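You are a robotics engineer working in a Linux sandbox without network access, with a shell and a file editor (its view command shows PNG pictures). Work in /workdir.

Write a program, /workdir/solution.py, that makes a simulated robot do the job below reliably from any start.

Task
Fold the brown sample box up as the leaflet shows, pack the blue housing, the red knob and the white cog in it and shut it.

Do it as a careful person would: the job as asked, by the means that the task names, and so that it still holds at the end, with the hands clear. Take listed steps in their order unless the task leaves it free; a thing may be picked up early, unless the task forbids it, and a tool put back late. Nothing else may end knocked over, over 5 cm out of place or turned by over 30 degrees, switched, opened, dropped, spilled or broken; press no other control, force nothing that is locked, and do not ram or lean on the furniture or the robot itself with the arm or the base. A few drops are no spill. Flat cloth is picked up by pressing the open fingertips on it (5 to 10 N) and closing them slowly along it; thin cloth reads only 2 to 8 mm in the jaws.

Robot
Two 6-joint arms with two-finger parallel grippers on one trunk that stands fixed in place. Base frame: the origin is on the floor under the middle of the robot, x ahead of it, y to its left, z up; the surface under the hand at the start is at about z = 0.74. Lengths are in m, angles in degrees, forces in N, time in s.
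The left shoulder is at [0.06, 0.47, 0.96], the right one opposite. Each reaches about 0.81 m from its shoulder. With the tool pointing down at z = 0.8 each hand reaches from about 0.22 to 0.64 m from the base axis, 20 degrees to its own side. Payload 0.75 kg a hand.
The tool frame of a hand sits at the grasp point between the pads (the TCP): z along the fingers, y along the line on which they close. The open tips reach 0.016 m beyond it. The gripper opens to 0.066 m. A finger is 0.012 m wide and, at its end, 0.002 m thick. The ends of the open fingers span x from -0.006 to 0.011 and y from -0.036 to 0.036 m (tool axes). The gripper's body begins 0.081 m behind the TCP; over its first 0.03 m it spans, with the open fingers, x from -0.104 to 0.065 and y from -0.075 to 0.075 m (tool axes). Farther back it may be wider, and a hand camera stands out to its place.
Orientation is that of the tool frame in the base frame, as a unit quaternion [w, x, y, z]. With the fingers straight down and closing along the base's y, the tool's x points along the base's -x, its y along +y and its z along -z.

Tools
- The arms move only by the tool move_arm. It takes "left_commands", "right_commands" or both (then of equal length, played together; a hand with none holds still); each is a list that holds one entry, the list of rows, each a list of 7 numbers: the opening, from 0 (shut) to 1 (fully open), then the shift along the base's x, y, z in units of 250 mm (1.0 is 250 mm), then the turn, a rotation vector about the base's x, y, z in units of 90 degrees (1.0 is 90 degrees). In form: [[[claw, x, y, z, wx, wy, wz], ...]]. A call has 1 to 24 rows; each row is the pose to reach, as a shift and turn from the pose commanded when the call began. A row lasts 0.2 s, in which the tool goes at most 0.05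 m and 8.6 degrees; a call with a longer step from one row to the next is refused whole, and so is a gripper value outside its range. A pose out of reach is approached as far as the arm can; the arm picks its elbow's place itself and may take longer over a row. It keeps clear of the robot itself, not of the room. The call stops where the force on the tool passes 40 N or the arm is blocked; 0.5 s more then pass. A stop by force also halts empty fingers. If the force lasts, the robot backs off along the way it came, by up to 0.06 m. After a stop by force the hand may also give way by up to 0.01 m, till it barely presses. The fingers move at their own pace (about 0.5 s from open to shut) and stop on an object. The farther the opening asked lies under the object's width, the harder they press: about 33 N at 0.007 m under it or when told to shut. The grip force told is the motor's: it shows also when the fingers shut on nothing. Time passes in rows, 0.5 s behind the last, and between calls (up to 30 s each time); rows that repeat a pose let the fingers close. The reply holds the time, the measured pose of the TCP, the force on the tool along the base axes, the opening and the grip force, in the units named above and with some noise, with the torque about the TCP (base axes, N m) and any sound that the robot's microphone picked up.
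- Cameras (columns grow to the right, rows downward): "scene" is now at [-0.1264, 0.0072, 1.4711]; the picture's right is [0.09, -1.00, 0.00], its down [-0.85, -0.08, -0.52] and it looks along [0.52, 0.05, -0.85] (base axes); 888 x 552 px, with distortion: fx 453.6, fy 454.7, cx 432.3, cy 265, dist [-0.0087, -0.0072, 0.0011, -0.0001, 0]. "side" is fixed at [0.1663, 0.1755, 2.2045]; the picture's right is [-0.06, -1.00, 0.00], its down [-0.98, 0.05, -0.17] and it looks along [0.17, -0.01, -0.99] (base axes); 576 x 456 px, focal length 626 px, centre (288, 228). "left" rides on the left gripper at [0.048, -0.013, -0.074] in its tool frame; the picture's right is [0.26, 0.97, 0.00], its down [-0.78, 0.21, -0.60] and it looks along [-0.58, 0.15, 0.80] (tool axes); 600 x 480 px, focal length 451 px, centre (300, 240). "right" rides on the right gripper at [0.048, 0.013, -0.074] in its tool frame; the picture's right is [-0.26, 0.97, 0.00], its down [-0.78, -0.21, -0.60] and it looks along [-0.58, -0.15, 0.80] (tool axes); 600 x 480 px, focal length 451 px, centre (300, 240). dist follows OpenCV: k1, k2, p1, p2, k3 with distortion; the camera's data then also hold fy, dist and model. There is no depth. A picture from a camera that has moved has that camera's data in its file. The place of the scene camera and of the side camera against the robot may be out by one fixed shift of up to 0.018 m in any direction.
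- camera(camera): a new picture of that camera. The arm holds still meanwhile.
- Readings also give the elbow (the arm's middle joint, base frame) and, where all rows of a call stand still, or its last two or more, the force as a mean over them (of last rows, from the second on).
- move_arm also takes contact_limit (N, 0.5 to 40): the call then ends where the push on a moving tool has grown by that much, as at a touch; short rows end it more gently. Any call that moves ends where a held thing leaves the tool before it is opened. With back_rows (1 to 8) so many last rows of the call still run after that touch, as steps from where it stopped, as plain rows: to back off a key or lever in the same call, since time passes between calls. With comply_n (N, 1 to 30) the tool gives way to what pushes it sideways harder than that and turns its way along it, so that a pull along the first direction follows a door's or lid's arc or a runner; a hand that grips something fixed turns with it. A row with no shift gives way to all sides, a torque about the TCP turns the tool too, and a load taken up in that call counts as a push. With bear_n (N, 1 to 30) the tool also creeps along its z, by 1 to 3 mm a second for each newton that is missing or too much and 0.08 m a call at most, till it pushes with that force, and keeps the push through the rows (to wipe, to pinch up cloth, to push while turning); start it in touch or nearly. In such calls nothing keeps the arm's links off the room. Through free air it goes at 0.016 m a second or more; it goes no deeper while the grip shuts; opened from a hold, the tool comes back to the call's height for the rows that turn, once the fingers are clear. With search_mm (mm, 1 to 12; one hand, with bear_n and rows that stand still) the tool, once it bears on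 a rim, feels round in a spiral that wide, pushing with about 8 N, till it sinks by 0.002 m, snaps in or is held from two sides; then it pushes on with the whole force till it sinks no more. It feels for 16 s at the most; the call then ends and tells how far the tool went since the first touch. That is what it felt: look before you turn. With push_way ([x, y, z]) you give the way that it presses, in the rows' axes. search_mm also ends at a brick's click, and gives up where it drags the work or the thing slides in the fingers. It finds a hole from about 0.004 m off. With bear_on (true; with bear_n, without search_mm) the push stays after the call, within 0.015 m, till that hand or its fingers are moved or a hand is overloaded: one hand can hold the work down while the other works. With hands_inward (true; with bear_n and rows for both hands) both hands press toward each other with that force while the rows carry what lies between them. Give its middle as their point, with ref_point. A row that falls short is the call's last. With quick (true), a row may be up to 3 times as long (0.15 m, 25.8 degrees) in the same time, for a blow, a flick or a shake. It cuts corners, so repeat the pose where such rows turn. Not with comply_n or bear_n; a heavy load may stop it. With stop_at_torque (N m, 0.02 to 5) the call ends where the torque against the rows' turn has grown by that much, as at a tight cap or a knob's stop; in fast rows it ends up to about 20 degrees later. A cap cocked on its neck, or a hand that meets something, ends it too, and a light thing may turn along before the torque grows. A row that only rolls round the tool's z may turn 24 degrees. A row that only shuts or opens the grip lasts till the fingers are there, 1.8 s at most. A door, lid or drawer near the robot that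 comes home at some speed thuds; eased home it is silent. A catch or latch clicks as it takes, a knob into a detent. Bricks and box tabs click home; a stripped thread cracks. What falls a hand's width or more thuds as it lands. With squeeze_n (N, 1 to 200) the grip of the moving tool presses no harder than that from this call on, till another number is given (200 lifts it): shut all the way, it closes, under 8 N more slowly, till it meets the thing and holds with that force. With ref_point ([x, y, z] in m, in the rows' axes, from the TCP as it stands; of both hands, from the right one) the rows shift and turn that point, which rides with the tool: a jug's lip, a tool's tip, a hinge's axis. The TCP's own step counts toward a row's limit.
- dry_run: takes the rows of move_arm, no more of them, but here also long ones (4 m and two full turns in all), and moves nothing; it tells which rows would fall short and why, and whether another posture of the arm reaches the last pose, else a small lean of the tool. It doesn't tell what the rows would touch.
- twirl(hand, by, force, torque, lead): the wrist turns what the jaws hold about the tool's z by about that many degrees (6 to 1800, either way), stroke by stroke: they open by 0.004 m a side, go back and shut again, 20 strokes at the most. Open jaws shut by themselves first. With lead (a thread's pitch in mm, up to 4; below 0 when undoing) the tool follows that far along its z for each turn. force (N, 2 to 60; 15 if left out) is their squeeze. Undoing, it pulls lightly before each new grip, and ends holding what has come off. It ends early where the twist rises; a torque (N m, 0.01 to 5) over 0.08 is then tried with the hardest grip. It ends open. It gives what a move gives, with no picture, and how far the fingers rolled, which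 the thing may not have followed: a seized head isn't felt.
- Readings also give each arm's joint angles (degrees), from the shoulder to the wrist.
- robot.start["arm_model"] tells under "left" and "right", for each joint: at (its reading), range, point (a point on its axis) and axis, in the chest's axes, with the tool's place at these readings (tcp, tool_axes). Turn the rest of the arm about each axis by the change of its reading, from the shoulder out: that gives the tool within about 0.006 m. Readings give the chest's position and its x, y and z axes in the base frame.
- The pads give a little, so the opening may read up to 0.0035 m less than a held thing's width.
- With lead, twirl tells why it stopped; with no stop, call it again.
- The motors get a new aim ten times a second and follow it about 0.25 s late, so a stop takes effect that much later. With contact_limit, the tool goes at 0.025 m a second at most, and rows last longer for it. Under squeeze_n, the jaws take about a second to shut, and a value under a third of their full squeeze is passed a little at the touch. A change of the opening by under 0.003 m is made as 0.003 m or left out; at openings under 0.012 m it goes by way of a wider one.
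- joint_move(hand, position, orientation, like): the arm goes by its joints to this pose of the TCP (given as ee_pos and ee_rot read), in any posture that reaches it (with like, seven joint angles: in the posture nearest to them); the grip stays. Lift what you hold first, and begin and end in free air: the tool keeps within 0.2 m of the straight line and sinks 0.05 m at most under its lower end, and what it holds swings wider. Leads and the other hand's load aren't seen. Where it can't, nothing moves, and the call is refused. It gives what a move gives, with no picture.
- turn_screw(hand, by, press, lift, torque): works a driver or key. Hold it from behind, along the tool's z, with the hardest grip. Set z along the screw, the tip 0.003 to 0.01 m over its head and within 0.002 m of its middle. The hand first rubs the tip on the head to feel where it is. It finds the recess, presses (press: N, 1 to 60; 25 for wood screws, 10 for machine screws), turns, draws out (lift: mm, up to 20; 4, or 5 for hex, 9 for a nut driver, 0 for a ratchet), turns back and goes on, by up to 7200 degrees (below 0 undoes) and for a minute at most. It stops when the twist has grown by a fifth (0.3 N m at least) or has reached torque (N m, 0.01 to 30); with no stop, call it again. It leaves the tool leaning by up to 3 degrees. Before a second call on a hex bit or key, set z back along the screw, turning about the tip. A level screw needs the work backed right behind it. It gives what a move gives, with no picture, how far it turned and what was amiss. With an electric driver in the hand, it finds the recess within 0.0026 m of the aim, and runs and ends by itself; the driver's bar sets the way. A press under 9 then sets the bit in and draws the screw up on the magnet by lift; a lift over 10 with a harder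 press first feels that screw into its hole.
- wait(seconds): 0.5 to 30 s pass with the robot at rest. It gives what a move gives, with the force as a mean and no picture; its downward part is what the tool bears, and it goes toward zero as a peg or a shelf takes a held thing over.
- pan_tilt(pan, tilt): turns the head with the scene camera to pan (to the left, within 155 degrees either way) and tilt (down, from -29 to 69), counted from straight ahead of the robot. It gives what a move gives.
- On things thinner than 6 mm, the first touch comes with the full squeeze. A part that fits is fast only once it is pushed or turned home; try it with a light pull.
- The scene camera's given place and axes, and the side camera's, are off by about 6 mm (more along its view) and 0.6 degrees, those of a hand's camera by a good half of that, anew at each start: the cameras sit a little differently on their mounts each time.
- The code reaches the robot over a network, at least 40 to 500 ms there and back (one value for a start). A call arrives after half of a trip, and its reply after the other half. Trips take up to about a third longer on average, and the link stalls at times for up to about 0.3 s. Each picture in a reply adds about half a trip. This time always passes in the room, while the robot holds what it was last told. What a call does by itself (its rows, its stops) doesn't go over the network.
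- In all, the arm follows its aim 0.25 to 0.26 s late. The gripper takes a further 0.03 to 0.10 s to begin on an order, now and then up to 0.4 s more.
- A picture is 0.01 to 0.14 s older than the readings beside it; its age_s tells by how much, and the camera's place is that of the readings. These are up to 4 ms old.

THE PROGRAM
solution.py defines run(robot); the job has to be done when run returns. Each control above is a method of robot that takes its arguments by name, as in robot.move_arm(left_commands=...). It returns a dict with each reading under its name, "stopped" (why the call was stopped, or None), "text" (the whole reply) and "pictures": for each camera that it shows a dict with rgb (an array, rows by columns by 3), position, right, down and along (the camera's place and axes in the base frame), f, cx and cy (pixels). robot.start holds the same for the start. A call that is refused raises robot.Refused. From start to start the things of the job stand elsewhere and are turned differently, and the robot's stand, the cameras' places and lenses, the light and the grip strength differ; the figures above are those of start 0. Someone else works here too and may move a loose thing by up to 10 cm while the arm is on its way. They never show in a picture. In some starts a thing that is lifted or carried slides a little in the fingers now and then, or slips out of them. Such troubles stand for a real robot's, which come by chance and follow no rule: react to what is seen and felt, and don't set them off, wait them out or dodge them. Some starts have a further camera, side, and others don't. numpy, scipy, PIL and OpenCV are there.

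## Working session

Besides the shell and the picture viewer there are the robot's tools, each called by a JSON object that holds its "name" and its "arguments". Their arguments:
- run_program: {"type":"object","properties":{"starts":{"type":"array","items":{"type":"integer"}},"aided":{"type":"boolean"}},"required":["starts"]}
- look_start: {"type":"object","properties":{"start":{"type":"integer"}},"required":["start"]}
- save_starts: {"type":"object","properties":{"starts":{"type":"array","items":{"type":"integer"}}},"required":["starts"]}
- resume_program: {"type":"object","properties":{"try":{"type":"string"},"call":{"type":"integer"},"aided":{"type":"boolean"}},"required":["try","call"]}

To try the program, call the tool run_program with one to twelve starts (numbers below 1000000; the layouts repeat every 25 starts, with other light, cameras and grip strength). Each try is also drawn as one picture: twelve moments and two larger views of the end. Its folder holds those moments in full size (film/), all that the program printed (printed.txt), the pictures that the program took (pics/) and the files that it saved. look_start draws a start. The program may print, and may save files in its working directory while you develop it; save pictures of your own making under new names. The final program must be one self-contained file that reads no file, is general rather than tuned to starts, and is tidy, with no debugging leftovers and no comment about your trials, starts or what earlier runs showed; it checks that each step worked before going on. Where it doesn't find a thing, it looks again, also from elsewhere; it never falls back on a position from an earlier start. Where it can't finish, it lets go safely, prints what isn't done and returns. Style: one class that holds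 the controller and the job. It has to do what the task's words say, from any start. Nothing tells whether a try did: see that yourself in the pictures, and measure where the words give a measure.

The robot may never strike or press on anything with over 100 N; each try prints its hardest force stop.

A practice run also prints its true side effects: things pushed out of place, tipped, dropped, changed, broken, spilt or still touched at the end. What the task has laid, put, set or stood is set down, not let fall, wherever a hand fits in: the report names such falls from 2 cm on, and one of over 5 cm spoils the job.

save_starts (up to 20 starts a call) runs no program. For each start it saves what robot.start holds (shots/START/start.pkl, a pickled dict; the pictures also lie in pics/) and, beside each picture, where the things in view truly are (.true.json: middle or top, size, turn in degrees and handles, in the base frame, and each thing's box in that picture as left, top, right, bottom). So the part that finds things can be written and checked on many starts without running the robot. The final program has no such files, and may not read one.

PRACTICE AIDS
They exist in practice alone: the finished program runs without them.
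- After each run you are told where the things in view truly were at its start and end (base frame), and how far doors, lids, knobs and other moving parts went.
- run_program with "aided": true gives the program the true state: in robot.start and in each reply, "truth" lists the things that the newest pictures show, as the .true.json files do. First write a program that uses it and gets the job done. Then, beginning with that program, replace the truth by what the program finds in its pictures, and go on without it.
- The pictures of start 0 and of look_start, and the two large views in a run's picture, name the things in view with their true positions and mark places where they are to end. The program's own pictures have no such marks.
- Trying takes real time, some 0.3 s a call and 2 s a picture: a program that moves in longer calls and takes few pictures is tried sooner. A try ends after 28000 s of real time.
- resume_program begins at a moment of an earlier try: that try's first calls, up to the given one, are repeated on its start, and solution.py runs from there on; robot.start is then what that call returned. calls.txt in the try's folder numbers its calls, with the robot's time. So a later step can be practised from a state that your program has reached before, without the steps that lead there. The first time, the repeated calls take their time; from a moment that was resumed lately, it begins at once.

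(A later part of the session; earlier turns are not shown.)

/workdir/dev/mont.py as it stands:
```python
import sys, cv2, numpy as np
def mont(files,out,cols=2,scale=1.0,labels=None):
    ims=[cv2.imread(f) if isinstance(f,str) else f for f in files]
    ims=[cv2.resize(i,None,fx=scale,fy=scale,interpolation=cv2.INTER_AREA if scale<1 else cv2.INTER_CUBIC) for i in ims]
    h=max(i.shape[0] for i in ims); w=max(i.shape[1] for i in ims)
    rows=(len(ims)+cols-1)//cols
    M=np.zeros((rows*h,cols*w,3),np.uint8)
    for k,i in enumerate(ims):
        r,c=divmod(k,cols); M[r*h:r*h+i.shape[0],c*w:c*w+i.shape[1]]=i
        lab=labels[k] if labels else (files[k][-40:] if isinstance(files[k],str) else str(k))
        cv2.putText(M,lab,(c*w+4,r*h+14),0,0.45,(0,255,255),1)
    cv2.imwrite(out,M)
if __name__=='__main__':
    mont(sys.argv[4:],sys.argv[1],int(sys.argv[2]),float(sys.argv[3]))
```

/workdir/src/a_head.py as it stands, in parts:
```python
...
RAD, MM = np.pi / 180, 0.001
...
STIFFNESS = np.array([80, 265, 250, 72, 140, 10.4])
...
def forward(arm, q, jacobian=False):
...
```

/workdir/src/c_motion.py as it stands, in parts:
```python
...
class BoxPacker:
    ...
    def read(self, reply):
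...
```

```bash
cd /workdir; for s in 0 3 2; do echo "=== $s"; cut -c1-220 runs/063_start$s/notes.txt | head -90; done; cat dev/fake.py; cat dev/tx.py dev/lg.py dev/last.py
```

```text
=== 0
   item housing scene [ 3. 12.] [0.4  0.53 0.75]
   item knob scene [ 2. 17.] [ 0.35 -0.31  0.75]
   item cog scene [ 3. 16.] [ 0.51 -0.24  0.75]
[6] survey @430,12,21 err 3,15,0.1  w0.04
   item housing scene [ 7. 10.] [0.4  0.53 0.75]
   item knob scene [ 5. 15.] [ 0.35 -0.31  0.75]
   item cog scene [ 6. 14.] [ 0.51 -0.24  0.75]
[13] survey @430,12,21 err 6,12,0.0  w0.04
    namespace(front=np.float64(0.20321319043188657), right=np.float64(-0.5059999999999998), left=np.float64(0.6)) (array([ 0.63, -0.02,  0.74]), array([-0.98,  0.22,  0.  ]), np.float64(0.21685391176137253))
== 1 [13] prepared
[34] prised l:e-13,-0,-10 F22,2,-10 w66 r:e2,-2,2 F-2,0,22 w0 rs=14 @425,2,28 
   item housing scene [ 9. 10.] [0.4  0.53 0.75]
   item knob scene [ 5. 14.] [ 0.35 -0.31  0.75]
   item cog scene [ 6. 13.] [ 0.51 -0.24  0.75]
[40] survey rs=0 @425,2,28 err 7,12,-0.5  w0.04
   item housing scene [ 9. 10.] [0.4  0.53 0.75]
   item knob scene [ 5. 14.] [ 0.35 -0.31  0.75]
   item cog scene [ 6. 13.] [ 0.51 -0.24  0.75]
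[41] survey @425,2,28 err 7,12,-0.5  w0.04
   STOP move_arm stopped in row 1 (left hand): the arm was blocked (hand on something outside); the command
[62] TROUBLE the left hand was stopped: stopped in row 1 (left hand): the arm was blocked (ha[('fold_flap', 1478), ('lift', 1473), ('prise', 1046)] l:e0,0,0 F2,-0,-1 w66 r:e0,0,0 F-1,-2,3 w0 @424,-1,30 
   item housing scene [10.  9.] [0.4  0.53 0.75]
   item knob scene [ 5. 13.] [ 0.35 -0.31  0.75]
   item cog scene [ 5. 12.] [ 0.51 -0.24  0.75]
[71] survey @424,-1,30 err 7,11,-0.5  w0.05
   STOP move_arm stopped in row 6 (left hand): the arm was blocked (hand on something outside); the command
[91] TROUBLE the left hand was stopped: stopped in row 6 (left hand): the arm was blocked (ha[('fold_flap', 1478), ('lift', 1473), ('prise', 1044)] l:e0,0,0 F4,-2,0 w66 r:e0,0,0 F-3,-4,4 w0 @422,-4,32 
   item housing scene [10.  8.] [0.4  0.53 0.75]
   item knob scene [ 2. 13.] [ 0.35 -0.31  0.75]
[100] survey @422,-4,32 err 6,10,-0.7  w0.05
   STOP move_arm stopped in row 6 (left hand): the arm was blocked (hand on something outside); the command
[120] TROUBLE the left hand was stopped: stopped in row 6 (left hand): the arm was blocked (ha[('fold_flap', 1478), ('lift', 1473), ('prise', 1044)] l:e0,0,0 F-3,2,1 w66 r:e0,0,0 F-4,-4,4 w0 @421,-9,34 
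   item housing scene [10.  8.] [0.4  0.53 0.75]
   item knob scene [ 2. 12.] [ 0.35 -0.31  0.75]
[129] survey @421,-9,34 err 5,10,-0.2  w0.05
=== 3
   item housing scene [ 16. -13.] [0.46 0.44 0.75]
   item knob scene [23. -7.] [ 0.35 -0.31  0.75]
   item cog scene [22. -7.] [ 0.43 -0.3   0.75]
[6] survey @305,-75,-33 err 21,-7,0.5  w0.06
   item housing scene [  3. -13.] [0.46 0.44 0.75]
[13] survey @305,-75,-33 err 6,-6,0.3  w0.03
    namespace(front=np.float64(0.20515201371270736), right=np.float64(-0.5799999999999998), left=np.float64(0.6)) (array([0.6 , 0.09, 0.74]), array([-1.  , -0.09,  0.  ]), np.float64(0.22386597832236477))
== 1 [13] prepared
[29] prised l:e9,0,6 F-15,15,-3 w66 r:e-0,-1,-0 F4,-5,23 w0 ls=35 @306,-76,-33 
[35] survey ls=12 @306,-76,-33 err 5,-5,-0.7  w0.01
   STOP move_arm stopped in row 13 (left hand): the force on the tool passed its limit at 40 N (the reading
[49] TROUBLE the left hand was stopped: stopped in row 13 (left hand): the force on the tool [('w', 1651), ('fold_flap', 1479), ('sweep', 1064)] l:e0,0,0 F3,-2,-1 w66 r:e0,0,0 F0,-0,3 w0 ls=30 @312,-89,-41 
[59] survey ls=15 @315,-90,-41 err 4,-4,-0.5 lfe-13 w0.01
[67] floor -0 r:e-1,-1,-0 F-0,-0,13 w66 @315,-90,-41 
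[69] gripped r:e-2,-2,-1 F7,3,-0 w32 @315,-90,-41 
[74] set down r:e-0,-1,-1 F2,1,9 w32 @315,-90,-41 
[78] survey @315,-90,-41 err 4,-4,-0.5 lfe-13 w0.01
   STOP move_arm stopped in row 12 (left hand): the force on the tool passed its limit at 40 N (the reading
[94] TROUBLE the left hand was stopped: stopped in row 12 (left hand): the force on the tool [('w', 1651), ('fold_flap', 1479), ('sweep', 1064)] l:e0,0,0 F5,-7,-3 w66 r:e0,0,0 F-1,-2,3 w0 ls=28 @318,-105,-48 
[104] survey ls=15 @318,-105,-48 err 4,-3,-0.2 lfe-13 w0.01
    reach_edge left side=1 alon=65 lean=-25 ramp=-14 tilt=0 cost=4.44 | right turn=60 lean=25 roll=0 base u=-30 v=-60 cost=0.971
   STOP move_arm stopped in row 16 (left hand): the force on the tool passed its limit at 40 N (the reading
[123] TROUBLE the left hand was stopped: stopped in row 16 (left hand): the force on the tool [('w', 1651), ('fold_flap', 1479), ('sweep', 1064)] l:e0,0,0 F5,-3,-3 w66 r:e0,0,0 F-4,-2,2 w0 ls=35 @319,-133,-63 
[132] survey ls=16 @320,-133,-63 err 4,-2,-0.9 lfe-12 w0.01
    reach_edge left side=-1 alon=30 lean=-8 ramp=-14 tilt=0 cost=16.6 | right turn=40 lean=45 roll=45 base u=30 v=-40 cost=1.61
   STOP move_arm stopped in row 9 (left hand): the force on the tool passed its limit at 40 N (the readings
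[151] TROUBLE the left hand was stopped: stopped in row 9 (left hand): the force on the tool p[('w', 1651), ('fold_flap', 1479), ('sweep', 1064)] l:e0,0,0 F11,-17,-7 w66 r:e0,0,0 F-3,-3,3 w0 ls=23 @321,-137,-65 
[161] survey ls=17 @321,-138,-65 err 4,-2,-0.6 lfe-12 w0.01
=== 2
[6] survey @385,42,155 err 3,-7,0.4  w0.01
[13] survey @385,42,155 err 6,-5,0.5  w0.03
    namespace(front=np.float64(0.24600000000000014), right=np.float64(-0.5779999999999998), left=np.float64(0.6)) (array([0.67, 0.01, 0.74]), array([-0.99,  0.16,  0.  ]), np.float64(0.2205066932950835))
== 1 [13] prepared
[34] prised l:e-1,-3,4 F-5,2,23 w0 r:e-4,-1,1 F22,-1,-5 w66 ls=30 @385,43,154 
[40] survey ls=10 @385,43,154 err 6,-3,1.0  w0.03
[59] peak l:e0,-1,6 F1,1,23 w0 r:e7,-3,4 F5,-1,16 w66 ls=142 lfe=-13 lbe=-13 @385,43,154 
   item cog scene [12. -3.] [ 0.48 -0.19  0.75]
[66] survey ls=86 lfe=-12 lbe=-12 @385,43,154 err 7,-3,0.9  w0.04
== 2 [66] fold the left side
[75] floor 2 r:e0,1,2 F-6,-4,16 w66 @385,43,154 
[77] gripped r:e-1,-0,-0 F9,6,-1 w40 @385,43,154 
   STOP move_arm stopped in row 5 (right hand): the held thing left the tool; the commanded pose is now the
[78] TROUBLE the right hand was stopped: stopped in row 5 (right hand): the held thing left t[('make_room', 1452), ('transfer', 1389), ('carry', 1406)] r:e0,0,0 F-5,-2,1 w0 @385,43,154 
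   item cog scene [13. -3.] [ 0.47 -0.21  0.75]
[83] survey @385,43,154 err 7,-3,0.9  w0.03
[92] floor 1 r:e-0,-2,1 F0,-0,18 w66 @385,43,154 
[94] gripped r:e-4,-4,-1 F3,2,1 w39 @385,43,154 
[98] set down r:e-2,-1,-1 F-2,0,9 w39 @385,43,154 
   item cog scene [16. -4.] [ 0.39 -0.42  0.75]
[102] survey @385,43,154 err 7,-3,0.9  w0.04
    slide_box right alon=40 side=1 lean=-40 shar=0.7 cost=3.27
   item cog scene [16. -4.] [ 0.39 -0.42  0.75]
[115] survey ls=83 @398,78,171 err 6,-3,1.0  w0.02
   item cog scene [16. -3.] [ 0.39 -0.42  0.75]
[127] survey @401,84,179 err 7,-3,0.5  w0.01
[148] prised l:e-1,-0,5 F3,2,28 w0 r:e60,-21,14 F1,9,-3 w64 rs=6 @402,84,179 
   item cog scene [13. -2.] [ 0.39 -0.42  0.75]
[154] survey @402,84,179 err 5,-2,0.4  w0.02
[174] peak l:e5,0,7 F0,2,23 w0 r:e-8,5,2 F-16,-16,17 w66 rs=144 rfe=-18 rbe=-18 @403,84,179 
   item cog scene [12. -2.] [ 0.39 -0.42  0.75]
[181] survey rs=86 rfe=-13 rbe=-13 @403,84,179 err 6,-2,0.8  w0.01
== 3 [181] fold the right side
[194] survey @360,7,-177 err 6,0,-0.1  w0.01
[210] clamped l:e-1,-1,4 F9,-6,1 w2 r:e-0,-0,0 F-1,-2,12 w0 lfe=-13 @360,7,-177 
   STOP move_arm stopped in row 8 (left hand): the force on the tool passed its limit at 40 N (the readings
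[212] TROUBLE the left hand was stopped: stopped in row 8 (left hand): the force on the tool p[('achieve', 1545), ('w', 1651), ('fold_ear', 1113)] l:e0,0,0 F10,-10,4 w3 r:e0,0,0 F-3,-3,1 w0 lfe=136 @360,7,-177 
[221] survey ls=72 lfe=69 @361,7,-177 err 6,-0,-0.0 ls+11 w0.02
[233] look l:e-1,1,-1 F15,-14,-3 w35 r:e-0,0,0 F3,1,15 w0 @361,7,-177 err 9,-1,-0.4 ls+11 w0.09
[237] clamped l:e5,4,-3 F-1,3,3 w2 r:e2,-1,0 F3,1,14 w0 @363,5,-178 
[238] peak l:e-1,8,-9 F-3,9,7 w5 r:e12,-8,0 F4,-3,15 w0 ls=82 lfe=134 @383,-11,-166 
[246] survey ls=86 lfe=78 @383,-11,-166 err 7,0,0.1  w0.01
== 4 [246] fold the left front ear
[255] floor -0 r:e-0,-2,-0 F-17,-6,14 w66 @383,-11,-166 
[257] gripped r:e1,-1,5 F6,3,0 w32 @383,-11,-166 
[260] set down r:e0,-0,4 F-4,-0,19 w32 @383,-11,-166 
[264] survey @383,-11,-166 err 8,0,0.1  w0.01
[277] survey rs=84 @357,0,-179 err 7,1,-0.4  w0.01
    w left side=-1 lean=-10 cost=4.09 | right turn=40 lean=45 roll=0 base u=0 v=0 cost=0.527
[293] clamped l:e0,0,1 F6,-10,-0 w2 r:e-2,0,0 F0,-1,14 w0 @357,0,-179 
[294] TROUBLE the left hand was stopped: out of reach[('achieve', 1545), ('w', 1651), ('fold_ear', 1113)] l:e0,0,0 F-6,14,16 w3 r:e0,0,0 F-1,-1,14 w0 rs=87 rfe=135 @357,0,-179 
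[304] survey rs=73 rfe=73 @357,0,-179 err 8,0,-0.5 rs+11 w0.01
[318] clamped l:e-1,-1,-0 F-4,5,2 w3 r:e0,-1,1 F-3,-1,15 w0 rfe=71 @357,0,-179 
[319] peak l:e8,8,-4 F-1,7,-3 w3 r:e-3,3,2 F1,2,15 w0 rs=84 rfe=144 @356,6,177 t1 
[327] survey rs=86 rfe=84 @355,4,179 err 8,0,-0.5  w0.01
== 5 [327] fold the right front ear
[341] clamped l:e-0,-1,0 F-3,4,16 w0 r:e-0,1,-1 F1,-1,3 w2 ls=84 lbe=-14 @355,4,179 
[343] peak l:e0,-1,0 F1,1,17 w0 r:e-1,-7,2 F-20,-30,14 w3 lbe=144 @354,4,178 
[351] survey ls=86 lbe=85 @355,4,178 err 8,0,0.4 lbe+12 w0.01
== 6 [351] fold the left back ear
    w right side=1 lean=0 cost=4.42 | left turn=-40 lean=35 roll=0 base u=0 v=-30 cost=0.654
[367] clamped l:e-0,-1,0 F2,-2,14 w0 r:e0,0,-1 F-1,-4,5 w2 rs=85 @355,4,178 
[368] TROUBLE the right hand was stopped: out of reach[('achieve', 1545), ('w', 1651), ('fold_ear', 1113)] l:e0,0,0 F1,-2,13 w0 r:e0,0,0 F-5,-11,2 w2 rs=91 rbe=140 @355,4,178 
[378] survey rs=79 rbe=78 @350,15,178 err 8,0,-0.4 lbe+12 rs+6 w0.02
== 7 [378] fold the right back ear
[391] survey rs=84 @356,3,-180 err 8,-0,0.2 lbe+12 w0.01
[412] prised l:e-6,-19,9 F0,2,-5 w66 r:e0,-0,-2 F6,4,13 w0 wt=11 @355,2,-180 
[418] survey @355,2,-180 err 8,1,0.4 wt-9 iw+8 lbe+12 w0.01
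[436] peak l:e-1,-0,-1 F-8,8,2 w66 r:e-2,-4,-2 F7,8,11 w0 fw=86 wt=23 iw=7 ls=80 lfe=89 rfe=89 @355,2,-180 
[443] survey fw=47 wt=13 iw=3 lfe=78 rfe=85 @355,2,-180 err 7,1,0.3 wt-10 iw+6 ls+4 lbe+12 w0.02
[456] look l:e1,0,0 F-7,3,4 w13 r:e-0,-2,-0 F-0,-0,12 w0 @355,2,-180 err 6,0,-0.0 wt-10 iw+6 ls+4 lbe+12 w0.08
[461] roll l:e3,-7,19 F-11,13,23 w42 r:e-0,-2,-0 F0,0,12 w0 fw=91 iw=101 lfe=91 rfe=92 @355,2,-180 
[462] pinch l:e3,-3,26 F-5,7,21 w26 r:e-0,-2,-0 F1,-1,11 w0 wt=16 iw=106 ls=82 @355,2,-180 
[463] pinch l:e4,-2,29 F-6,8,25 w20 r:e-0,-2,-0 F-1,-1,11 w0 iw=108 @355,2,-180 
[464] pinch l:e5,-3,27 F-5,9,24 w18 r:e0,-2,-0 F-0,-1,13 w0 wt=19 iw=112 @355,2,-180 
   STOP move_arm stopped in row 3 (left hand): the force on the tool passed its limit at 40 N (the readings
[465] TROUBLE the left hand was stopped: stopped in row 3 (left hand): the force on the tool p[('fold_front', 1483), ('roll_front', 1158), ('go', 693)] l:e0,0,0 F4,-4,5 w17 r:e0,0,0 F-3,-3,3 w0 wt=24 ls=84 @356,2,-180 
[474] survey fw=51 wt=15 iw=64 ls=82 lfe=81 rfe=85 @357,1,-180 err 7,2,0.2 fw-4 wt+47 iw-39 lfe-6 lbe+12 w0.01
[490] roll l:e4,-8,13 F-7,9,16 w41 r:e0,-1,-0 F2,3,10 w0 fw=91 wt=19 iw=104 lfe=92 rfe=92 @357,1,-180 
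[491] pinch l:e4,-4,20 F3,-2,12 w26 r:e0,-1,-0 F1,0,11 w0 iw=111 @357,1,-180 
[492] pinch l:e5,-3,24 F-2,4,18 w18 r:e0,-1,-0 F1,0,10 w0 wt=24 iw=114 ls=84 @357,1,-180 
[493] pinch l:e5,-4,25 F-3,6,20 w15 r:e0,-1,-0 F-0,1,10 w0 wt=27 iw=117 @357,1,-180 
   STOP move_arm stopped in row 3 (left hand): the force on the tool passed its limit at 40 N (the readings
[494] TROUBLE the left hand was stopped: stopped in row 3 (left hand): the force on the tool p[('fold_front', 1483), ('roll_front', 1158), ('go', 693)] l:e0,0,0 F6,-5,4 w14 r:e0,0,0 F-4,-2,1 w0 wt=31 rs=86 @357,1,-180 
[503] survey fw=51 wt=15 iw=68 ls=83 lfe=82 rfe=85 @360,0,-180 err 8,1,0.1 fw-5 wt+29 iw-18 lfe-6 lbe+12 w0.01
[520] roll l:e-1,-3,-3 F-7,8,1 w45 r:e-2,-0,1 F2,3,9 w0 fw=84 wt=8 iw=97 lfe=97 rfe=89 @359,1,-179 t1 
[521] pinch l:e-1,0,-2 F11,-15,-8 w45 r:e-3,-0,0 F4,4,8 w0 fw=77 wt=12 lfe=87 @358,1,-179 
[522] pinch l:e-1,-1,2 F7,-10,-2 w45 r:e-3,-0,0 F3,3,9 w0 fw=72 rfe=87 @358,1,-179 
[523] pinch l:e-1,-1,2 F7,-9,-1 w45 r:e-3,-1,0 F3,3,9 w0 fw=67 lfe=86 @358,1,-179 
[524] pinch l:e-1,-1,2 F-11,11,8 w45 r:e-3,-1,0 F3,4,9 w0 fw=70 wt=14 ls=85 lfe=90 @359,1,-179 
"""kinematic stand-in for the robot: checks that the code runs and shows what the planner picks"""
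import sys,pickle,numpy as np,os,glob,time
from scipy.spatial.transform import Rotation as Ro
exec(open('/workdir/dev/data.py').read()); tx=true_x
exec(open('/workdir/src/dev.py').read()); STATE=None; VERBOSE=bool(os.environ.get('V')); TO=99; TRIES=4
say=print
class Fake:
    class Refused(Exception): pass
    def __init__(s,n):
        s.start=pickle.load(open('/workdir/shots/4/start.pkl','rb')); s.s=dict(s.start); s.s.pop('pictures'); s.rows=0
    def move_arm(s,**k):
        for h in HANDS:
            if h+'_commands' in k:
                rows=np.array(k[h+'_commands'][0]); s.rows+=len(rows); d=np.diff(np.vstack([np.zeros(7),rows]),axis=0)
                assert np.linalg.norm(d[:,1:4],axis=1).max()<=.2001 and len(rows)<=24
                r=rows[-1]; s.s[h+'_ee_pos']=list(s.s[h+'_ee_pos']+r[1:4]*.25); q=s.s[h+'_ee_rot']
                q=(Ro.from_rotvec(r[4:]*np.pi/2)*Ro.from_quat([*q[1:],q[0]])).as_quat(); s.s[h+'_ee_rot']=[q[3],*q[:3]]; s.s[h+'_gripper_width']=max(r[0]*.066,.011)
        return dict(s.s,text='',stopped=None)
    def joint_move(s,hand,position,orientation,like): s.s[hand+'_ee_pos']=position; s.s[hand+'_ee_rot']=orientation; return dict(s.s,text='',stopped=None)
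    def wait(s,**k): return dict(s.s,text='',stopped=None)
    pan_tilt=wait
STICTION*=0; DRAG*=0; SAG*=0; STIFFNESS=STIFFNESS*1e6
class Off(Dev):
    def look(s,*a,**k): return True
    def picture(s,c): return None
    def note(s,t=''): t.startswith('TROUBLE') and print(t)
    def mark(s,t): s.step+=1; VERBOSE and print('==',t)
    def sight_item(s,n,p): return s.items[n]
    def search(s,n): pass
    def survey(s,*a):
        for h in HANDS: s.park(h)
        e=s.expected
        if len(e)==3 and 'front wall' in e and e['front wall'][0]==40: s.x=bent(s.x,LOCKED)
        else: s.x=bent(s.x,{n:v[1] for n,v in e.items()})
        s.expected={}
    def transfer(s,n,spots):
        c=s.items[n].centre.copy(); Dev.transfer(s,n,spots); len(spots)>1 and print('    moved',n,c[:2].round(2),s.items[n].centre[:2].round(2))
    def slide_box(s,n,g): Dev.slide_box(s,n,g); s.slides+=1
    def prepare(s):
        r=glob.glob(f'/workdir/runs/{"027" if s.n==4 else "062"}_start{s.n}')[0]; c,p,T,S,e=next(shots(r)); s.slides=0
        s.x[:3]=tx(T)[:3]; v=top_view(p,np.array(p['position']),camera_axes(p)); d=best_pose(v,np.r_[.5,0,s.x[2:]],[0])[:2]-s.x[:2]
        v=top_view(p,np.array(p['position'])-[*d,0],camera_axes(p)); s.table,s.leaflet=find_table(v),find_leaflet(v)
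        for n in ITEMS: t=T[FULL[n]]; s.items[n]=SimpleNamespace(centre=np.array(t['centre']),yaw=t['yaw']*RAD,radius=ITEMS[n].radius)
        print('START',s.n,s.x[:2].round(2),round(s.x[2]/RAD),'front %.2f right %.2f'%(s.table.front,s.table.right),'leaf',s.leaflet[0][:2].round(2))
def make(n):
    j=Off(Fake(n)); j.n=n; return j
if __name__=='__main__':
  for n in sys.argv[1:]:
    j=make(int(n)); t=time.time()
    try: j.run()
    except Stop as e: print('stop',j.step)
    print('   slides',j.slides,'rows',j.robot.r.rows*.2,f'cpu {time.time()-t:.0f}')
import sys,pickle,glob
d=glob.glob(f'/workdir/runs/{sys.argv[1]}*')[0]; L=pickle.load(open(d+'/log.pkl','rb'))
for l in L:
    if str(l['call']) in sys.argv[2:]:
        print(l['call'],' | '.join(t for t in l['text'].split('\n') if not any(t.startswith(k) for k in('chest','head','truth','time','left_m','right_m','left_el','right_el','left_ee_rot','right_ee_rot','left_fi','right_fi','left_g','right_g')))[:700])
import sys,pickle,glob,numpy as np
from scipy.spatial.transform import Rotation as Ro
d=glob.glob(f'/workdir/runs/{sys.argv[1]}*')[0]; L=pickle.load(open(d+'/log.pkl','rb')); a,b=int(sys.argv[2]),int(sys.argv[3]); h=sys.argv[4]
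SH={'left front ear':'lfe','right front ear':'rfe','left back ear':'lbe','right back ear':'rbe','left side':'ls','right side':'rs','front wall':'fw','wall top':'wt','inner wall':'iw','back wall':'bw','lid':'lid','left lid wing':'lw','right lid wing':'rw','lid flap':'fl'}
last={}
for l in L:
    if not a<=l['call']<=b: continue
    T=l['T']; ang={SH[n[17:]]:t['now'] for n,t in T.items() if 'now' in t}; ch=' '.join(f'{k}={v:.1f}' for k,v in ang.items() if abs(v-last.get(k,0))>.6); last.update({k:v for k,v in ang.items() if abs(v-last.get(k,0))>.6}); B=T['brown sample box']
    s=f"{l['call']} "
    if h+'_ee_pos' in l: s+=f"{np.round(np.array(l[h+'_ee_pos'])*1e3,1).tolist()} F{np.round(l[h+'_force']).astype(int).tolist()} w{l[h+'_gripper_width']*1e3:.1f} g{l[h+'_finger_force']:.0f}"
    else: s+=' '.join(l['cams'])
    print(s,ch,f"@{B['centre'][0]*1e3:.0f},{B['centre'][1]*1e3:.0f},{B['yaw']:.0f}",B['tilt'] or '')
import cv2,glob,sys
sys.path.insert(0,'dev')
from mont import mont
fs=sorted(glob.glob(f'runs/{sys.argv[1]}*/pics/*{sys.argv[4] if len(sys.argv)>4 else ""}.png'),key=lambda f:int(f.split('/')[-1].split('_')[0]))[int(sys.argv[2]):int(sys.argv[3]) or None]
ims=[]
for f in fs:
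    i=cv2.imread(f)
    ims.append(cv2.resize(i[130:370,290:590],(600,480),interpolation=cv2.INTER_CUBIC) if 'scene' in f else i)
mont(ims,'v/m.png',min(3,len(ims)),0.8,[f[-14:] for f in fs])
```

```bash
cd /workdir; python3 dev/tx.py 063_start0 62 91; python3 dev/lg.py 063_start0 26 36 left; python3 dev/lg.py 063_start0 55 63 left;  python3 dev/lg.py 063_start0 55 63 right; ls runs/063_start0; sed -n 60,63p runs/063_start0/calls.txt | cut -c1-900
```

```text
62 left_ee_pos: [0.4969, 0.1105, 0.7695] | left_force: [1.7, -0.5, -1.4] | left_joint angles: [32.2, 52.3, 0.0, 66.0, 25.0, 57.3, -37.8] | right_ee_pos: [0.4859, -0.0314, 0.7623] | right_force: [-1.0, -1.7, 3.3] | right_joint angles: [46.0, 51.6, 0.0, 69.5, -0.9, 34.5, -1.0] | left joints allow a turn about the tool's z of: [130.0, -210.0] | stops so far: 1 | stopped in row 1 (left hand): the arm was blocked (hand on something outside); the commanded pose is now the measured one
91 left_ee_pos: [0.4918, 0.1104, 0.7693] | left_force: [3.6, -2.5, 0.2] | left_joint angles: [32.7, 51.1, 0.0, 68.3, 25.0, 55.5, -36.7] | right_ee_pos: [0.4756, -0.0135, 0.7625] | right_force: [-3.0, -3.7, 3.5] | right_joint angles: [48.0, 52.4, 0.0, 68.1, -1.7, 34.3, -0.6] | left joints allow a turn about the tool's z of: [130.0, -210.0] | stops so far: 2 | stopped in row 6 (left hand): the arm was blocked (hand on something outside); the commanded pose is now the measured one
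26 left  @430,12,21 
27 [530.0, 120.6, 778.0] F[-10, 5, 4] w66.0 g0  @430,12,21 
28 [529.9, 119.9, 776.6] F[-9, 4, 3] w66.0 g0  @430,12,21 
29 [528.6, 120.0, 775.3] F[-13, 7, 4] w66.0 g0  @430,12,21 
30 [530.1, 119.9, 770.2] F[-9, 5, 6] w65.9 g0  @430,12,21 
31 [530.6, 119.8, 769.8] F[-10, 5, 13] w65.5 g0  @430,12,21 
32 [530.6, 119.8, 769.8] F[-9, 5, 12] w65.6 g0  @430,12,21 
33 [514.6, 118.3, 770.6] F[18, 5, 0] w66.0 g1  @429,11,22 
34 [500.8, 114.0, 785.2] F[22, 2, -10] w66.0 g0 rs=14.2 @425,2,28 
35 [524.9, 120.7, 795.0] F[-14, 6, 3] w66.0 g0 rs=0.1 @425,2,28 
36 [524.6, 120.3, 856.4] F[2, -1, -7] w66.0 g0  @425,2,28 
55 [514.6, 117.0, 775.2] F[-12, 7, 5] w66.0 g0  @425,2,28 
56 [511.7, 117.8, 773.7] F[17, -10, -6] w66.0 g0  @425,2,28 
57 [513.0, 115.6, 775.3] F[-13, 8, 2] w66.0 g0  @425,2,28 
58 [513.2, 115.1, 768.8] F[-11, 7, 6] w65.9 g0  @425,2,28 
59 [514.3, 114.7, 768.8] F[-11, 7, 12] w65.6 g0  @425,2,28 
60 [514.3, 114.7, 768.7] F[-11, 6, 11] w65.7 g0  @425,2,28 
61 [496.7, 110.1, 769.5] F[12, 12, 2] w66.0 g0  @424,-1,30 
62 [496.9, 110.5, 769.5] F[2, 0, -1] w66.0 g0  @424,-1,30 
63 [498.8, 107.8, 778.8] F[2, -2, -7] w66.0 g0  @424,-1,30 
55 [485.6, -30.3, 761.9] F[1, 1, 23] w0.0 g23  @425,2,28 
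56 [485.6, -30.3, 761.9] F[1, 1, 24] w0.0 g23  @425,2,28 
57 [485.6, -30.3, 761.9] F[1, 2, 21] w0.0 g22  @425,2,28 
58 [485.6, -30.3, 761.9] F[1, 0, 21] w0.0 g23  @425,2,28 
59 [485.7, -30.3, 761.9] F[1, 2, 21] w0.0 g23  @425,2,28 
60 [485.8, -30.4, 761.9] F[-13, -11, 22] w0.0 g22  @425,2,28 
61 [486.0, -31.4, 761.8] F[-7, -4, 24] w0.0 g23  @424,-1,30 
62 [485.9, -31.4, 762.3] F[-1, -2, 3] w0.0 g22  @424,-1,30 
63 [485.9, -31.4, 762.2] F[-2, -2, 3] w0.0 g23  @424,-1,30 
calls.txt
film
film.png
log.pkl
notes.txt
pics
printed.txt
solution.py
state_1.pkl
60 98.0 s move_arm
61 99.8 s move_arm
62 100.5 s move_arm
63 101.7 s move_arm
```

```bash
cd /workdir; cat dev/data.py; ls runs/063_start3/ runs/063_start3/film; ls v | head -50
```

```text
import sys,glob,pickle,json,os
sys.path.insert(0,'/workdir/dev')
exec(''.join(open(f).read() for f in sorted(glob.glob('/workdir/src/[a-f]_*.py'))))
from mont import mont
np.set_printoptions(suppress=True,linewidth=200,precision=3)
def shots(run):
    """camera calls of a run: (camera, picture, truth dict, state dict, log entry)"""
    L=[e for e in pickle.load(open(run+'/log.pkl','rb')) if e['state'] is not None]
    fs=sorted([f for f in glob.glob(run+'/pics/*.png') if not os.path.basename(f).startswith('000')],key=lambda f:int(os.path.basename(f).split('_')[0]))[-len(L):]
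    for e,f in zip(L,fs):
        (c,p),=e['cams'].items(); assert c in f,(c,f)
        rgb=cv2.imread(f)[...,::-1].copy()
        yield c,dict(p,rgb=rgb if c in HANDS else balanced(rgb),file=f,camera=c),e['T'],pickle.loads(e['state']),e
def true_x(T):
    x=np.zeros(35); b=T['brown sample box']; x[:3]=[*b['centre'][:2],b['yaw']*RAD]
    for n,t in T.items():
        if 'now' in t: x[slot(n[17:])]=t['now']*RAD
    return x

def job(S=None):
    j=BoxPacker.__new__(BoxPacker); j.__dict__.update(S or {}); return j
def draw(j,p,x=None,crop=None,scale=1):
    x=j.x if x is None else x; eye,axes=j.viewpoint(p,x); fr=panel_frames(x); rim=on_edges(fr)
    ok=(first_hit(fr,eye,rim)[0]>.97)&((rim-eye)@axes[:,2]>.02); px=project(p,eye,axes,rim)[ok]
    im=np.clip(p['rgb'],0,255).astype(np.uint8)[...,::-1]
    if p['camera']=='scene':
        c=project(p,eye,axes,on_panel(x,'base',0,60)[None])[0].astype(int); o=np.array([max(c[0]-150,0),max(c[1]-120,0)])
        im=cv2.resize(im[o[1]:o[1]+200,o[0]:o[0]+300],None,fx=2,fy=2,interpolation=cv2.INTER_CUBIC); px=(px-o+.5)*2-.5
    im=im.copy()
    for q in px[np.abs(px).max(1)<3000]: cv2.circle(im,(int(round(q[0])),int(round(q[1]))),0 if p['camera']=='scene' else 2,(0,255,0),-1)
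    return im
SH={'left front ear':'lfe','right front ear':'rfe','left back ear':'lbe','right back ear':'rbe','left side':'ls','right side':'rs','front wall':'fw','wall top':'wt','inner wall':'iw','back wall':'bw','lid':'lid','left lid wing':'lw','right lid wing':'rw','lid flap':'fl'}
runs/063_start3/:
calls.txt
film
film.png
log.pkl
notes.txt
pics
printed.txt
solution.py
state_1.pkl

runs/063_start3/film:
00_0s.png
01_15s.png
02_48s.png
03_67s.png
04_86s.png
05_105s.png
06_132s.png
07_156s.png
08_195s.png
09_234s.png
10_287s.png
11_317s.png
m.png
m1.png
m2.png
```

View /workdir/runs/063_start3/film.png

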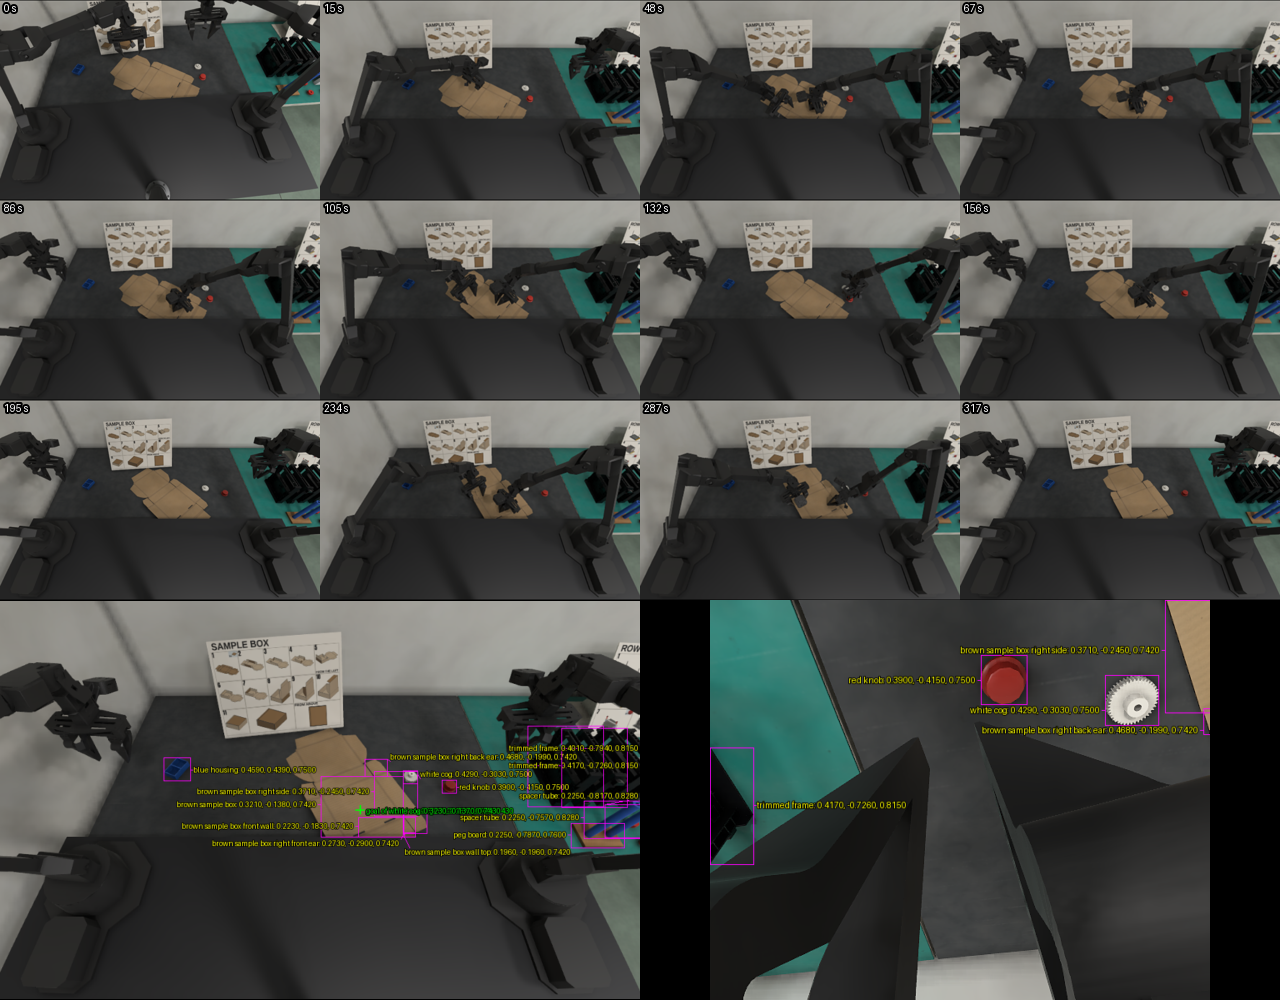

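```bash
cd /workdir; grep -l "roll" runs/*/notes.txt runs/*/printed.txt 2>/dev/null | head -30; for r in $(grep -l "pinch" runs/0[2-6]*/notes.txt runs/0[2-6]*/printed.txt 2>/dev/null | head -12); do echo "== $r"; grep -h -B1 -E "roll|pinch" $r | cut -c1-170 | head -12; done
```

```text
runs/063_start2/notes.txt
runs/063_start3/notes.txt
runs/026_start4/printed.txt
runs/027_start4/printed.txt
runs/038_start4/printed.txt
runs/039_start4/printed.txt
runs/042_start4/printed.txt
runs/043_start4/printed.txt
runs/045_start4/printed.txt
runs/046_start4/printed.txt
runs/047_start4/printed.txt
runs/049_start4/printed.txt
runs/050_start4/printed.txt
runs/052_start4/printed.txt
runs/053_start4/printed.txt
runs/056_start4/printed.txt
runs/059_start4/printed.txt
runs/060_start4/printed.txt
runs/061_start4/printed.txt
== runs/063_start2/notes.txt
[277] survey rs=84 @357,0,-179 err 7,1,-0.4  w0.01
    w left side=-1 lean=-10 cost=4.09 | right turn=40 lean=45 roll=0 base u=0 v=0 cost=0.527
--
== 6 [351] fold the left back ear
    w right side=1 lean=0 cost=4.42 | left turn=-40 lean=35 roll=0 base u=0 v=-30 cost=0.654
--
[456] look l:e1,0,0 F-7,3,4 w13 r:e-0,-2,-0 F-0,-0,12 w0 @355,2,-180 err 6,0,-0.0 wt-10 iw+6 ls+4 lbe+12 w0.08
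[461] roll l:e3,-7,19 F-11,13,23 w42 r:e-0,-2,-0 F0,0,12 w0 fw=91 iw=101 lfe=91 rfe=92 @355,2,-180 
[462] pinch l:e3,-3,26 F-5,7,21 w26 r:e-0,-2,-0 F1,-1,11 w0 wt=16 iw=106 ls=82 @355,2,-180 
[463] pinch l:e4,-2,29 F-6,8,25 w20 r:e-0,-2,-0 F-1,-1,11 w0 iw=108 @355,2,-180 
[464] pinch l:e5,-3,27 F-5,9,24 w18 r:e0,-2,-0 F-0,-1,13 w0 wt=19 iw=112 @355,2,-180 
   STOP move_arm stopped in row 3 (left hand): the force on the tool passed its limit at 40 N (the readings
== runs/043_start4/printed.txt
[296] == raised fw=53 wt=17 iw=33 ls=80 lfe=81 rs=81 rfe=82 @364,-3,-1
[310] roll l:e-1,1,2 F-6,7,17 w0 r:e2,1,-1 F-5,-5,6 w54 fw=76 wt=21 iw=39 ls=78 lfe=86 rfe=86 @364,-3,-1
[311] roll l:e-1,1,2 F-7,7,18 w0 r:e6,-2,1 F-6,-9,5 w51 fw=91 wt=24 iw=57 lfe=95 rfe=96 @364,-3,-1
[312] roll l:e-1,1,2 F-6,8,18 w0 r:e8,-0,8 F-6,-11,14 w44 wt=19 iw=82 ls=80 lfe=93 rfe=93 @364,-3,-1
[313] roll l:e-0,1,1 F-7,7,18 w0 r:e8,3,17 F-8,-13,23 w40 wt=16 iw=94 @364,-3,-1
[314] roll l:e-0,1,1 F-6,8,18 w0 r:e8,7,23 F1,2,16 w36 fw=89 wt=18 iw=101 ls=82 lfe=90 rfe=90 @364,-3,-1
[315] roll l:e-0,1,1 F-7,7,18 w0 r:e8,9,22 F-8,-12,26 w31 wt=22 iw=106 rs=83 @364,-3,-1
[316] pinch l:e-0,1,1 F-6,7,18 w0 r:e8,6,16 F-1,-3,23 w25 wt=32 iw=112 ls=85 rs=85 @364,-3,-1
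[317] open l:e-1,1,2 F-6,8,18 w0 r:e8,7,15 F6,8,-1 w30 iw=109 @364,-3,-1
[322] == rolled fw=53 wt=17 iw=64 ls=80 lfe=81 rs=81 rfe=82 @365,-3,-1
== runs/045_start4/printed.txt
[363] == raised fw=52 wt=27 iw=22 lfe=81 rfe=81 @371,-3,-1
[380] roll l:e0,-0,3 F-6,7,18 w0 r:e3,-0,-1 F-5,-6,5 w54 fw=74 wt=34 iw=26 lfe=86 rfe=86 @372,-3,-1
[381] roll l:e0,-0,3 F-5,6,19 w0 r:e5,-1,-0 F-5,-7,4 w51 fw=91 wt=47 iw=36 lfe=97 rfe=97 @372,-3,-1
[382] roll l:e0,-0,3 F-5,6,19 w0 r:e7,-1,5 F-5,-9,7 w45 wt=38 iw=68 lfe=95 rfe=95 @372,-3,-1
[383] roll l:e0,0,3 F-5,6,18 w0 r:e7,1,12 F-7,-12,18 w36 wt=32 iw=91 lfe=93 rfe=93 @372,-3,-1
[384] roll l:e0,0,3 F-5,7,18 w0 r:e7,4,16 F4,3,11 w30 fw=89 wt=34 iw=102 ls=84 lfe=89 rs=84 rfe=89 @372,-3,-1
[385] roll l:e0,0,3 F-4,6,18 w0 r:e8,5,15 F-6,-9,20 w24 wt=39 iw=108 @372,-3,-1
[386] pinch l:e0,0,3 F-6,6,19 w0 r:e8,-2,8 F2,-3,17 w8 fw=90 wt=58 iw=122 ls=88 rs=88 @372,-3,-1
[387] open l:e0,-0,3 F-5,6,19 w0 r:e2,4,1 F1,2,3 w30 fw=89 wt=47 iw=108 @372,-3,-1
[392] == rolled fw=52 wt=29 iw=65 lfe=86 rfe=86 @372,-3,-1
== runs/047_start4/printed.txt
[379] roll l:e0,-0,2 F1,1,13 w0 r:e5,-1,1 F-4,-5,5 w42 fw=71 wt=46 @368,-6,-2
[380] roll l:e0,-0,2 F1,1,14 w0 r:e6,-1,2 F-0,-0,-5 w35 fw=88 wt=57 iw=14 lfe=89 rfe=89 @368,-6,-2
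[381] roll l:e0,-0,2 F0,1,14 w0 r:e6,1,4 F-7,-6,6 w32 fw=91 wt=70 iw=19 lfe=94 rfe=94 @368,-6,-2
   STOP move_arm stopped in row 4 (right hand): the held thing left the tool; the comma
[384] roll l:e1,-1,2 F-5,5,17 w0 r:e7,1,5 F-6,-8,9 w27 wt=93 iw=23 ls=90 rs=90 @368,-6,-2
[385] roll l:e1,-1,2 F-5,5,18 w0 r:e8,1,7 F-6,-9,10 w19 wt=98 iw=57 lfe=92 rfe=92 @368,-6,-2
[386] roll l:e1,-1,2 F-4,6,17 w0 r:e8,4,10 F-5,-8,13 w20 iw=59 @368,-6,-2
[387] pinch l:e1,-1,2 F-5,5,17 w0 r:e8,4,10 F-6,-10,13 w20 lfe=90 rfe=90 @368,-6,-2
[388] open l:e1,-1,2 F-5,6,19 w0 r:e3,4,3 F-5,-6,5 w31 @368,-6,-2
[393] == rolled fw=52 wt=57 iw=32 ls=88 lfe=86 rfe=86 @368,-6,-2
== runs/049_start4/printed.txt
[377] roll l:e1,-1,2 F-2,4,16 w0 r:e2,0,-1 F-6,-4,6 w42 fw=72 wt=49 @368,-6,-2
[378] roll l:e1,-1,2 F-2,3,16 w0 r:e3,-0,2 F0,-2,-4 w36 fw=90 wt=58 iw=15 lfe=92 rfe=92 @368,-6,-2
[379] roll l:e1,-1,2 F-3,4,15 w0 r:e4,-0,2 F-6,-8,7 w33 wt=79 iw=22 lfe=94 rfe=94 @368,-6,-2
[380] roll l:e1,-1,2 F-2,4,14 w0 r:e4,-0,3 F-6,-8,8 w34 wt=98 iw=26 ls=90 rs=90 @368,-6,-2
[381] roll l:e1,-1,2 F-3,4,16 w0 r:e3,-0,4 F-5,-7,6 w32 iw=47 lfe=92 rfe=92 @368,-6,-2
[382] pinch l:e2,-1,2 F-3,4,14 w0 r:e3,-5,2 F-1,-4,11 w22 iw=61 lfe=90 rfe=90 @368,-6,-2
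[383] pinch l:e2,-1,2 F-3,5,15 w0 r:e3,-5,2 F-1,-4,11 w22 @368,-6,-2
[384] pinch l:e2,-1,2 F-3,5,16 w0 r:e4,-5,2 F-3,-8,7 w22 @368,-6,-2
[385] pinch l:e2,-1,2 F-3,4,16 w0 r:e4,-5,2 F-5,-10,3 w21 iw=63 @368,-6,-2
--
[387] open l:e2,-1,2 F-3,4,15 w0 r:e-7,-1,-10 F-2,-1,5 w30 iw=61 @368,-6,-2
[392] == rolled fw=52 wt=56 iw=35 ls=88 lfe=86 rs=88 rfe=86 @368,-6,-2
== runs/050_start4/printed.txt
[358] == raised fw=48 wt=10 iw=9 lfe=86 rfe=86 @368,-6,-2
[375] roll l:e-2,1,1 F-4,3,14 w0 r:e0,-3,-3 F-5,-5,5 w62 fw=88 wt=13 iw=11 lfe=89 rfe=89 @368,-6,-2
[376] roll l:e-2,1,1 F-3,3,15 w0 r:e6,-2,-0 F-6,-8,4 w56 fw=91 wt=52 iw=23 lfe=93 rfe=93 @368,-6,-2
[377] roll l:e-2,1,1 F-3,3,14 w0 r:e6,-0,2 F-5,-7,6 w48 wt=78 lfe=95 rs=88 rfe=95 @368,-6,-2
[378] roll l:e-2,1,1 F-3,2,14 w0 r:e5,0,3 F-5,-9,7 w39 wt=98 iw=27 ls=90 lfe=93 rs=90 rfe=93 @368,-6,-2
   STOP move_arm stopped in row 4 (right hand): the held thing left the tool; the comma
[381] roll l:e-2,1,1 F-1,1,18 w0 r:e5,0,6 F8,6,1 w28 iw=50 lfe=91 rfe=91 @368,-6,-2
[382] pinch l:e-2,1,1 F-0,1,17 w0 r:e5,-3,6 F1,-1,3 w20 iw=61 @368,-6,-2
[383] pinch l:e-2,1,1 F-1,2,17 w0 r:e5,-3,6 F2,-1,3 w20 @368,-6,-2
[384] pinch l:e-2,1,1 F-1,3,17 w0 r:e5,-3,6 F5,1,1 w20 @368,-6,-2
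[385] pinch l:e-2,1,1 F-0,3,17 w0 r:e5,-4,6 F7,4,-2 w19 fw=89 iw=63 @368,-6,-2
--
== runs/052_start4/printed.txt
[375] roll l:e1,2,2 F-1,2,14 w0 r:e1,-2,-0 F-6,-6,4 w62 fw=88 wt=13 iw=11 lfe=89 rs=89 rfe=90 @370,-6,-3
[376] roll l:e1,2,2 F-1,2,14 w0 r:e4,-2,2 F-5,-8,4 w55 fw=90 wt=51 iw=23 lfe=93 @370,-6,-3
[377] roll l:e1,2,2 F-1,1,15 w0 r:e0,-1,-1 F-5,-7,5 w49 wt=87 ls=89 @370,-6,-3
[378] roll l:e1,2,2 F-1,2,13 w0 r:e-3,0,-4 F-5,-8,5 w39 wt=97 iw=42 @370,-6,-3
[379] roll l:e1,2,2 F-1,0,14 w0 r:e-5,1,-3 F-8,-12,7 w42 lfe=90 @370,-6,-3
[380] pinch l:e1,2,2 F-2,3,15 w0 r:e-5,2,0 F10,14,-7 w23 wt=33 iw=126 @370,-6,-2 t1
[381] pinch l:e-1,0,2 F-0,0,14 w0 r:e-7,4,-4 F11,18,-14 w21 wt=31 iw=130 @368,-8,-3
[382] pinch l:e-4,-2,2 F-2,-0,14 w0 r:e-9,3,-5 F11,18,-14 w21 rbe=83 @366,-11,-2 t1
[383] pinch l:e-4,-2,2 F-1,-1,13 w0 r:e-7,3,-0 F-10,-12,3 w22 bw=2 @366,-11,-2 t2
[384] pinch l:e-3,-2,2 F-2,-0,15 w0 r:e-7,3,1 F-11,-14,6 w22 iw=129 @367,-11,-2 t2
== runs/053_start4/printed.txt
[376] roll l:e-1,0,2 F1,-1,12 w0 r:e-2,3,0 F-6,-8,4 w37 fw=89 wt=97 iw=53 ls=90 lfe=90 rs=90 rfe=90 @369,-6,-2
[377] pinch l:e-0,1,1 F-1,-0,13 w0 r:e-1,-1,6 F-4,-6,4 w9 fw=90 wt=70 iw=110 @369,-5,-2
[378] pinch l:e-0,1,1 F-2,1,13 w0 r:e-1,1,8 F3,5,6 w8 @369,-5,-2
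[379] pinch l:e-0,1,1 F-2,1,15 w0 r:e-1,3,8 F4,6,6 w8 @369,-5,-2
[380] pinch l:e-0,1,1 F-1,1,14 w0 r:e-1,4,9 F-10,-12,18 w8 wt=76 iw=104 @369,-5,-2
   SOUND heard: click, click
[381] pinch l:e-0,1,1 F-2,1,13 w0 r:e-1,6,10 F-9,-11,17 w9 wt=80 iw=101 @369,-5,-2
--
[383] open l:e-0,1,2 F-2,1,14 w0 r:e-2,3,-1 F-5,-6,3 w30 @369,-5,-2
[388] == rolled @369,-5,-2
```

```bash
cd /workdir; cat > dev/g1.py <<'E'
exec(open('/workdir/dev/data.py').read())
arm=SimpleNamespace(sign=-1,shoulder=np.array([.06,.47,.96]))
q=np.array([-32.2,52.3,66.0,-25,57.3,37.8])*RAD
for q in (np.array([-32.2,52.3,66.0,25,57.3,-37.8])*RAD,np.array([-32.2,52.3,66.0,-25,57.3,37.8])*RAD):
    p,R=forward(arm,q); print(p)
    J=forward(arm,q,True)
    for F in (18,20.7,23.4):
        f=-np.array([np.cos(.5),np.sin(.5),0])*F; g=J.T@np.r_[f,0,0,0]/STIFFNESS; print(F,g/RAD,np.linalg.norm(forward(arm,q+g)[0]-p))
E
python3 dev/g1.py; grep -h "blocked" runs/*/notes.txt runs/*/printed.txt | cut -c1-110 | sort | uniq -c | sort -rn | head
```

```text
[0.573 0.231 0.768]
18 [-5.87   0.364  0.659 -2.143  0.405 -0.   ] 0.06316510901864655
20.7 [-6.75   0.418  0.757 -2.465  0.465 -0.   ] 0.07256935503772602
23.4 [-7.631  0.473  0.856 -2.786  0.526 -0.   ] 0.08195320895326755
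[0.497 0.111 0.768]
18 [-6.763  0.364  0.659 -1.673  0.992 -0.   ] 0.07294709731350697
20.7 [-7.777  0.418  0.757 -1.924  1.141 -0.   ] 0.08380756019611105
23.4 [-8.792  0.473  0.856 -2.175  1.29  -0.   ] 0.09464387259272589
      2 Trying again: the left hand was stopped: stopped in row 6 (left hand): the arm was blocked (hand on something 
      2    STOP move_arm stopped in row 6 (left hand): the arm was blocked (hand on something outside); the command
      1 [91] TROUBLE the left hand was stopped: stopped in row 6 (left hand): the arm was blocked (ha[('fold_flap', 14
      1 [62] TROUBLE the left hand was stopped: stopped in row 1 (left hand): the arm was blocked (ha[('fold_flap', 14
      1 [120] TROUBLE the left hand was stopped: stopped in row 6 (left hand): the arm was blocked (ha[('fold_flap', 1
      1 Trying again: the left hand was stopped: stopped in row 1 (left hand): the arm was blocked (hand on something 
      1    STOP move_arm stopped in row 1 (left hand): the arm was blocked (hand on something outside); the command
```

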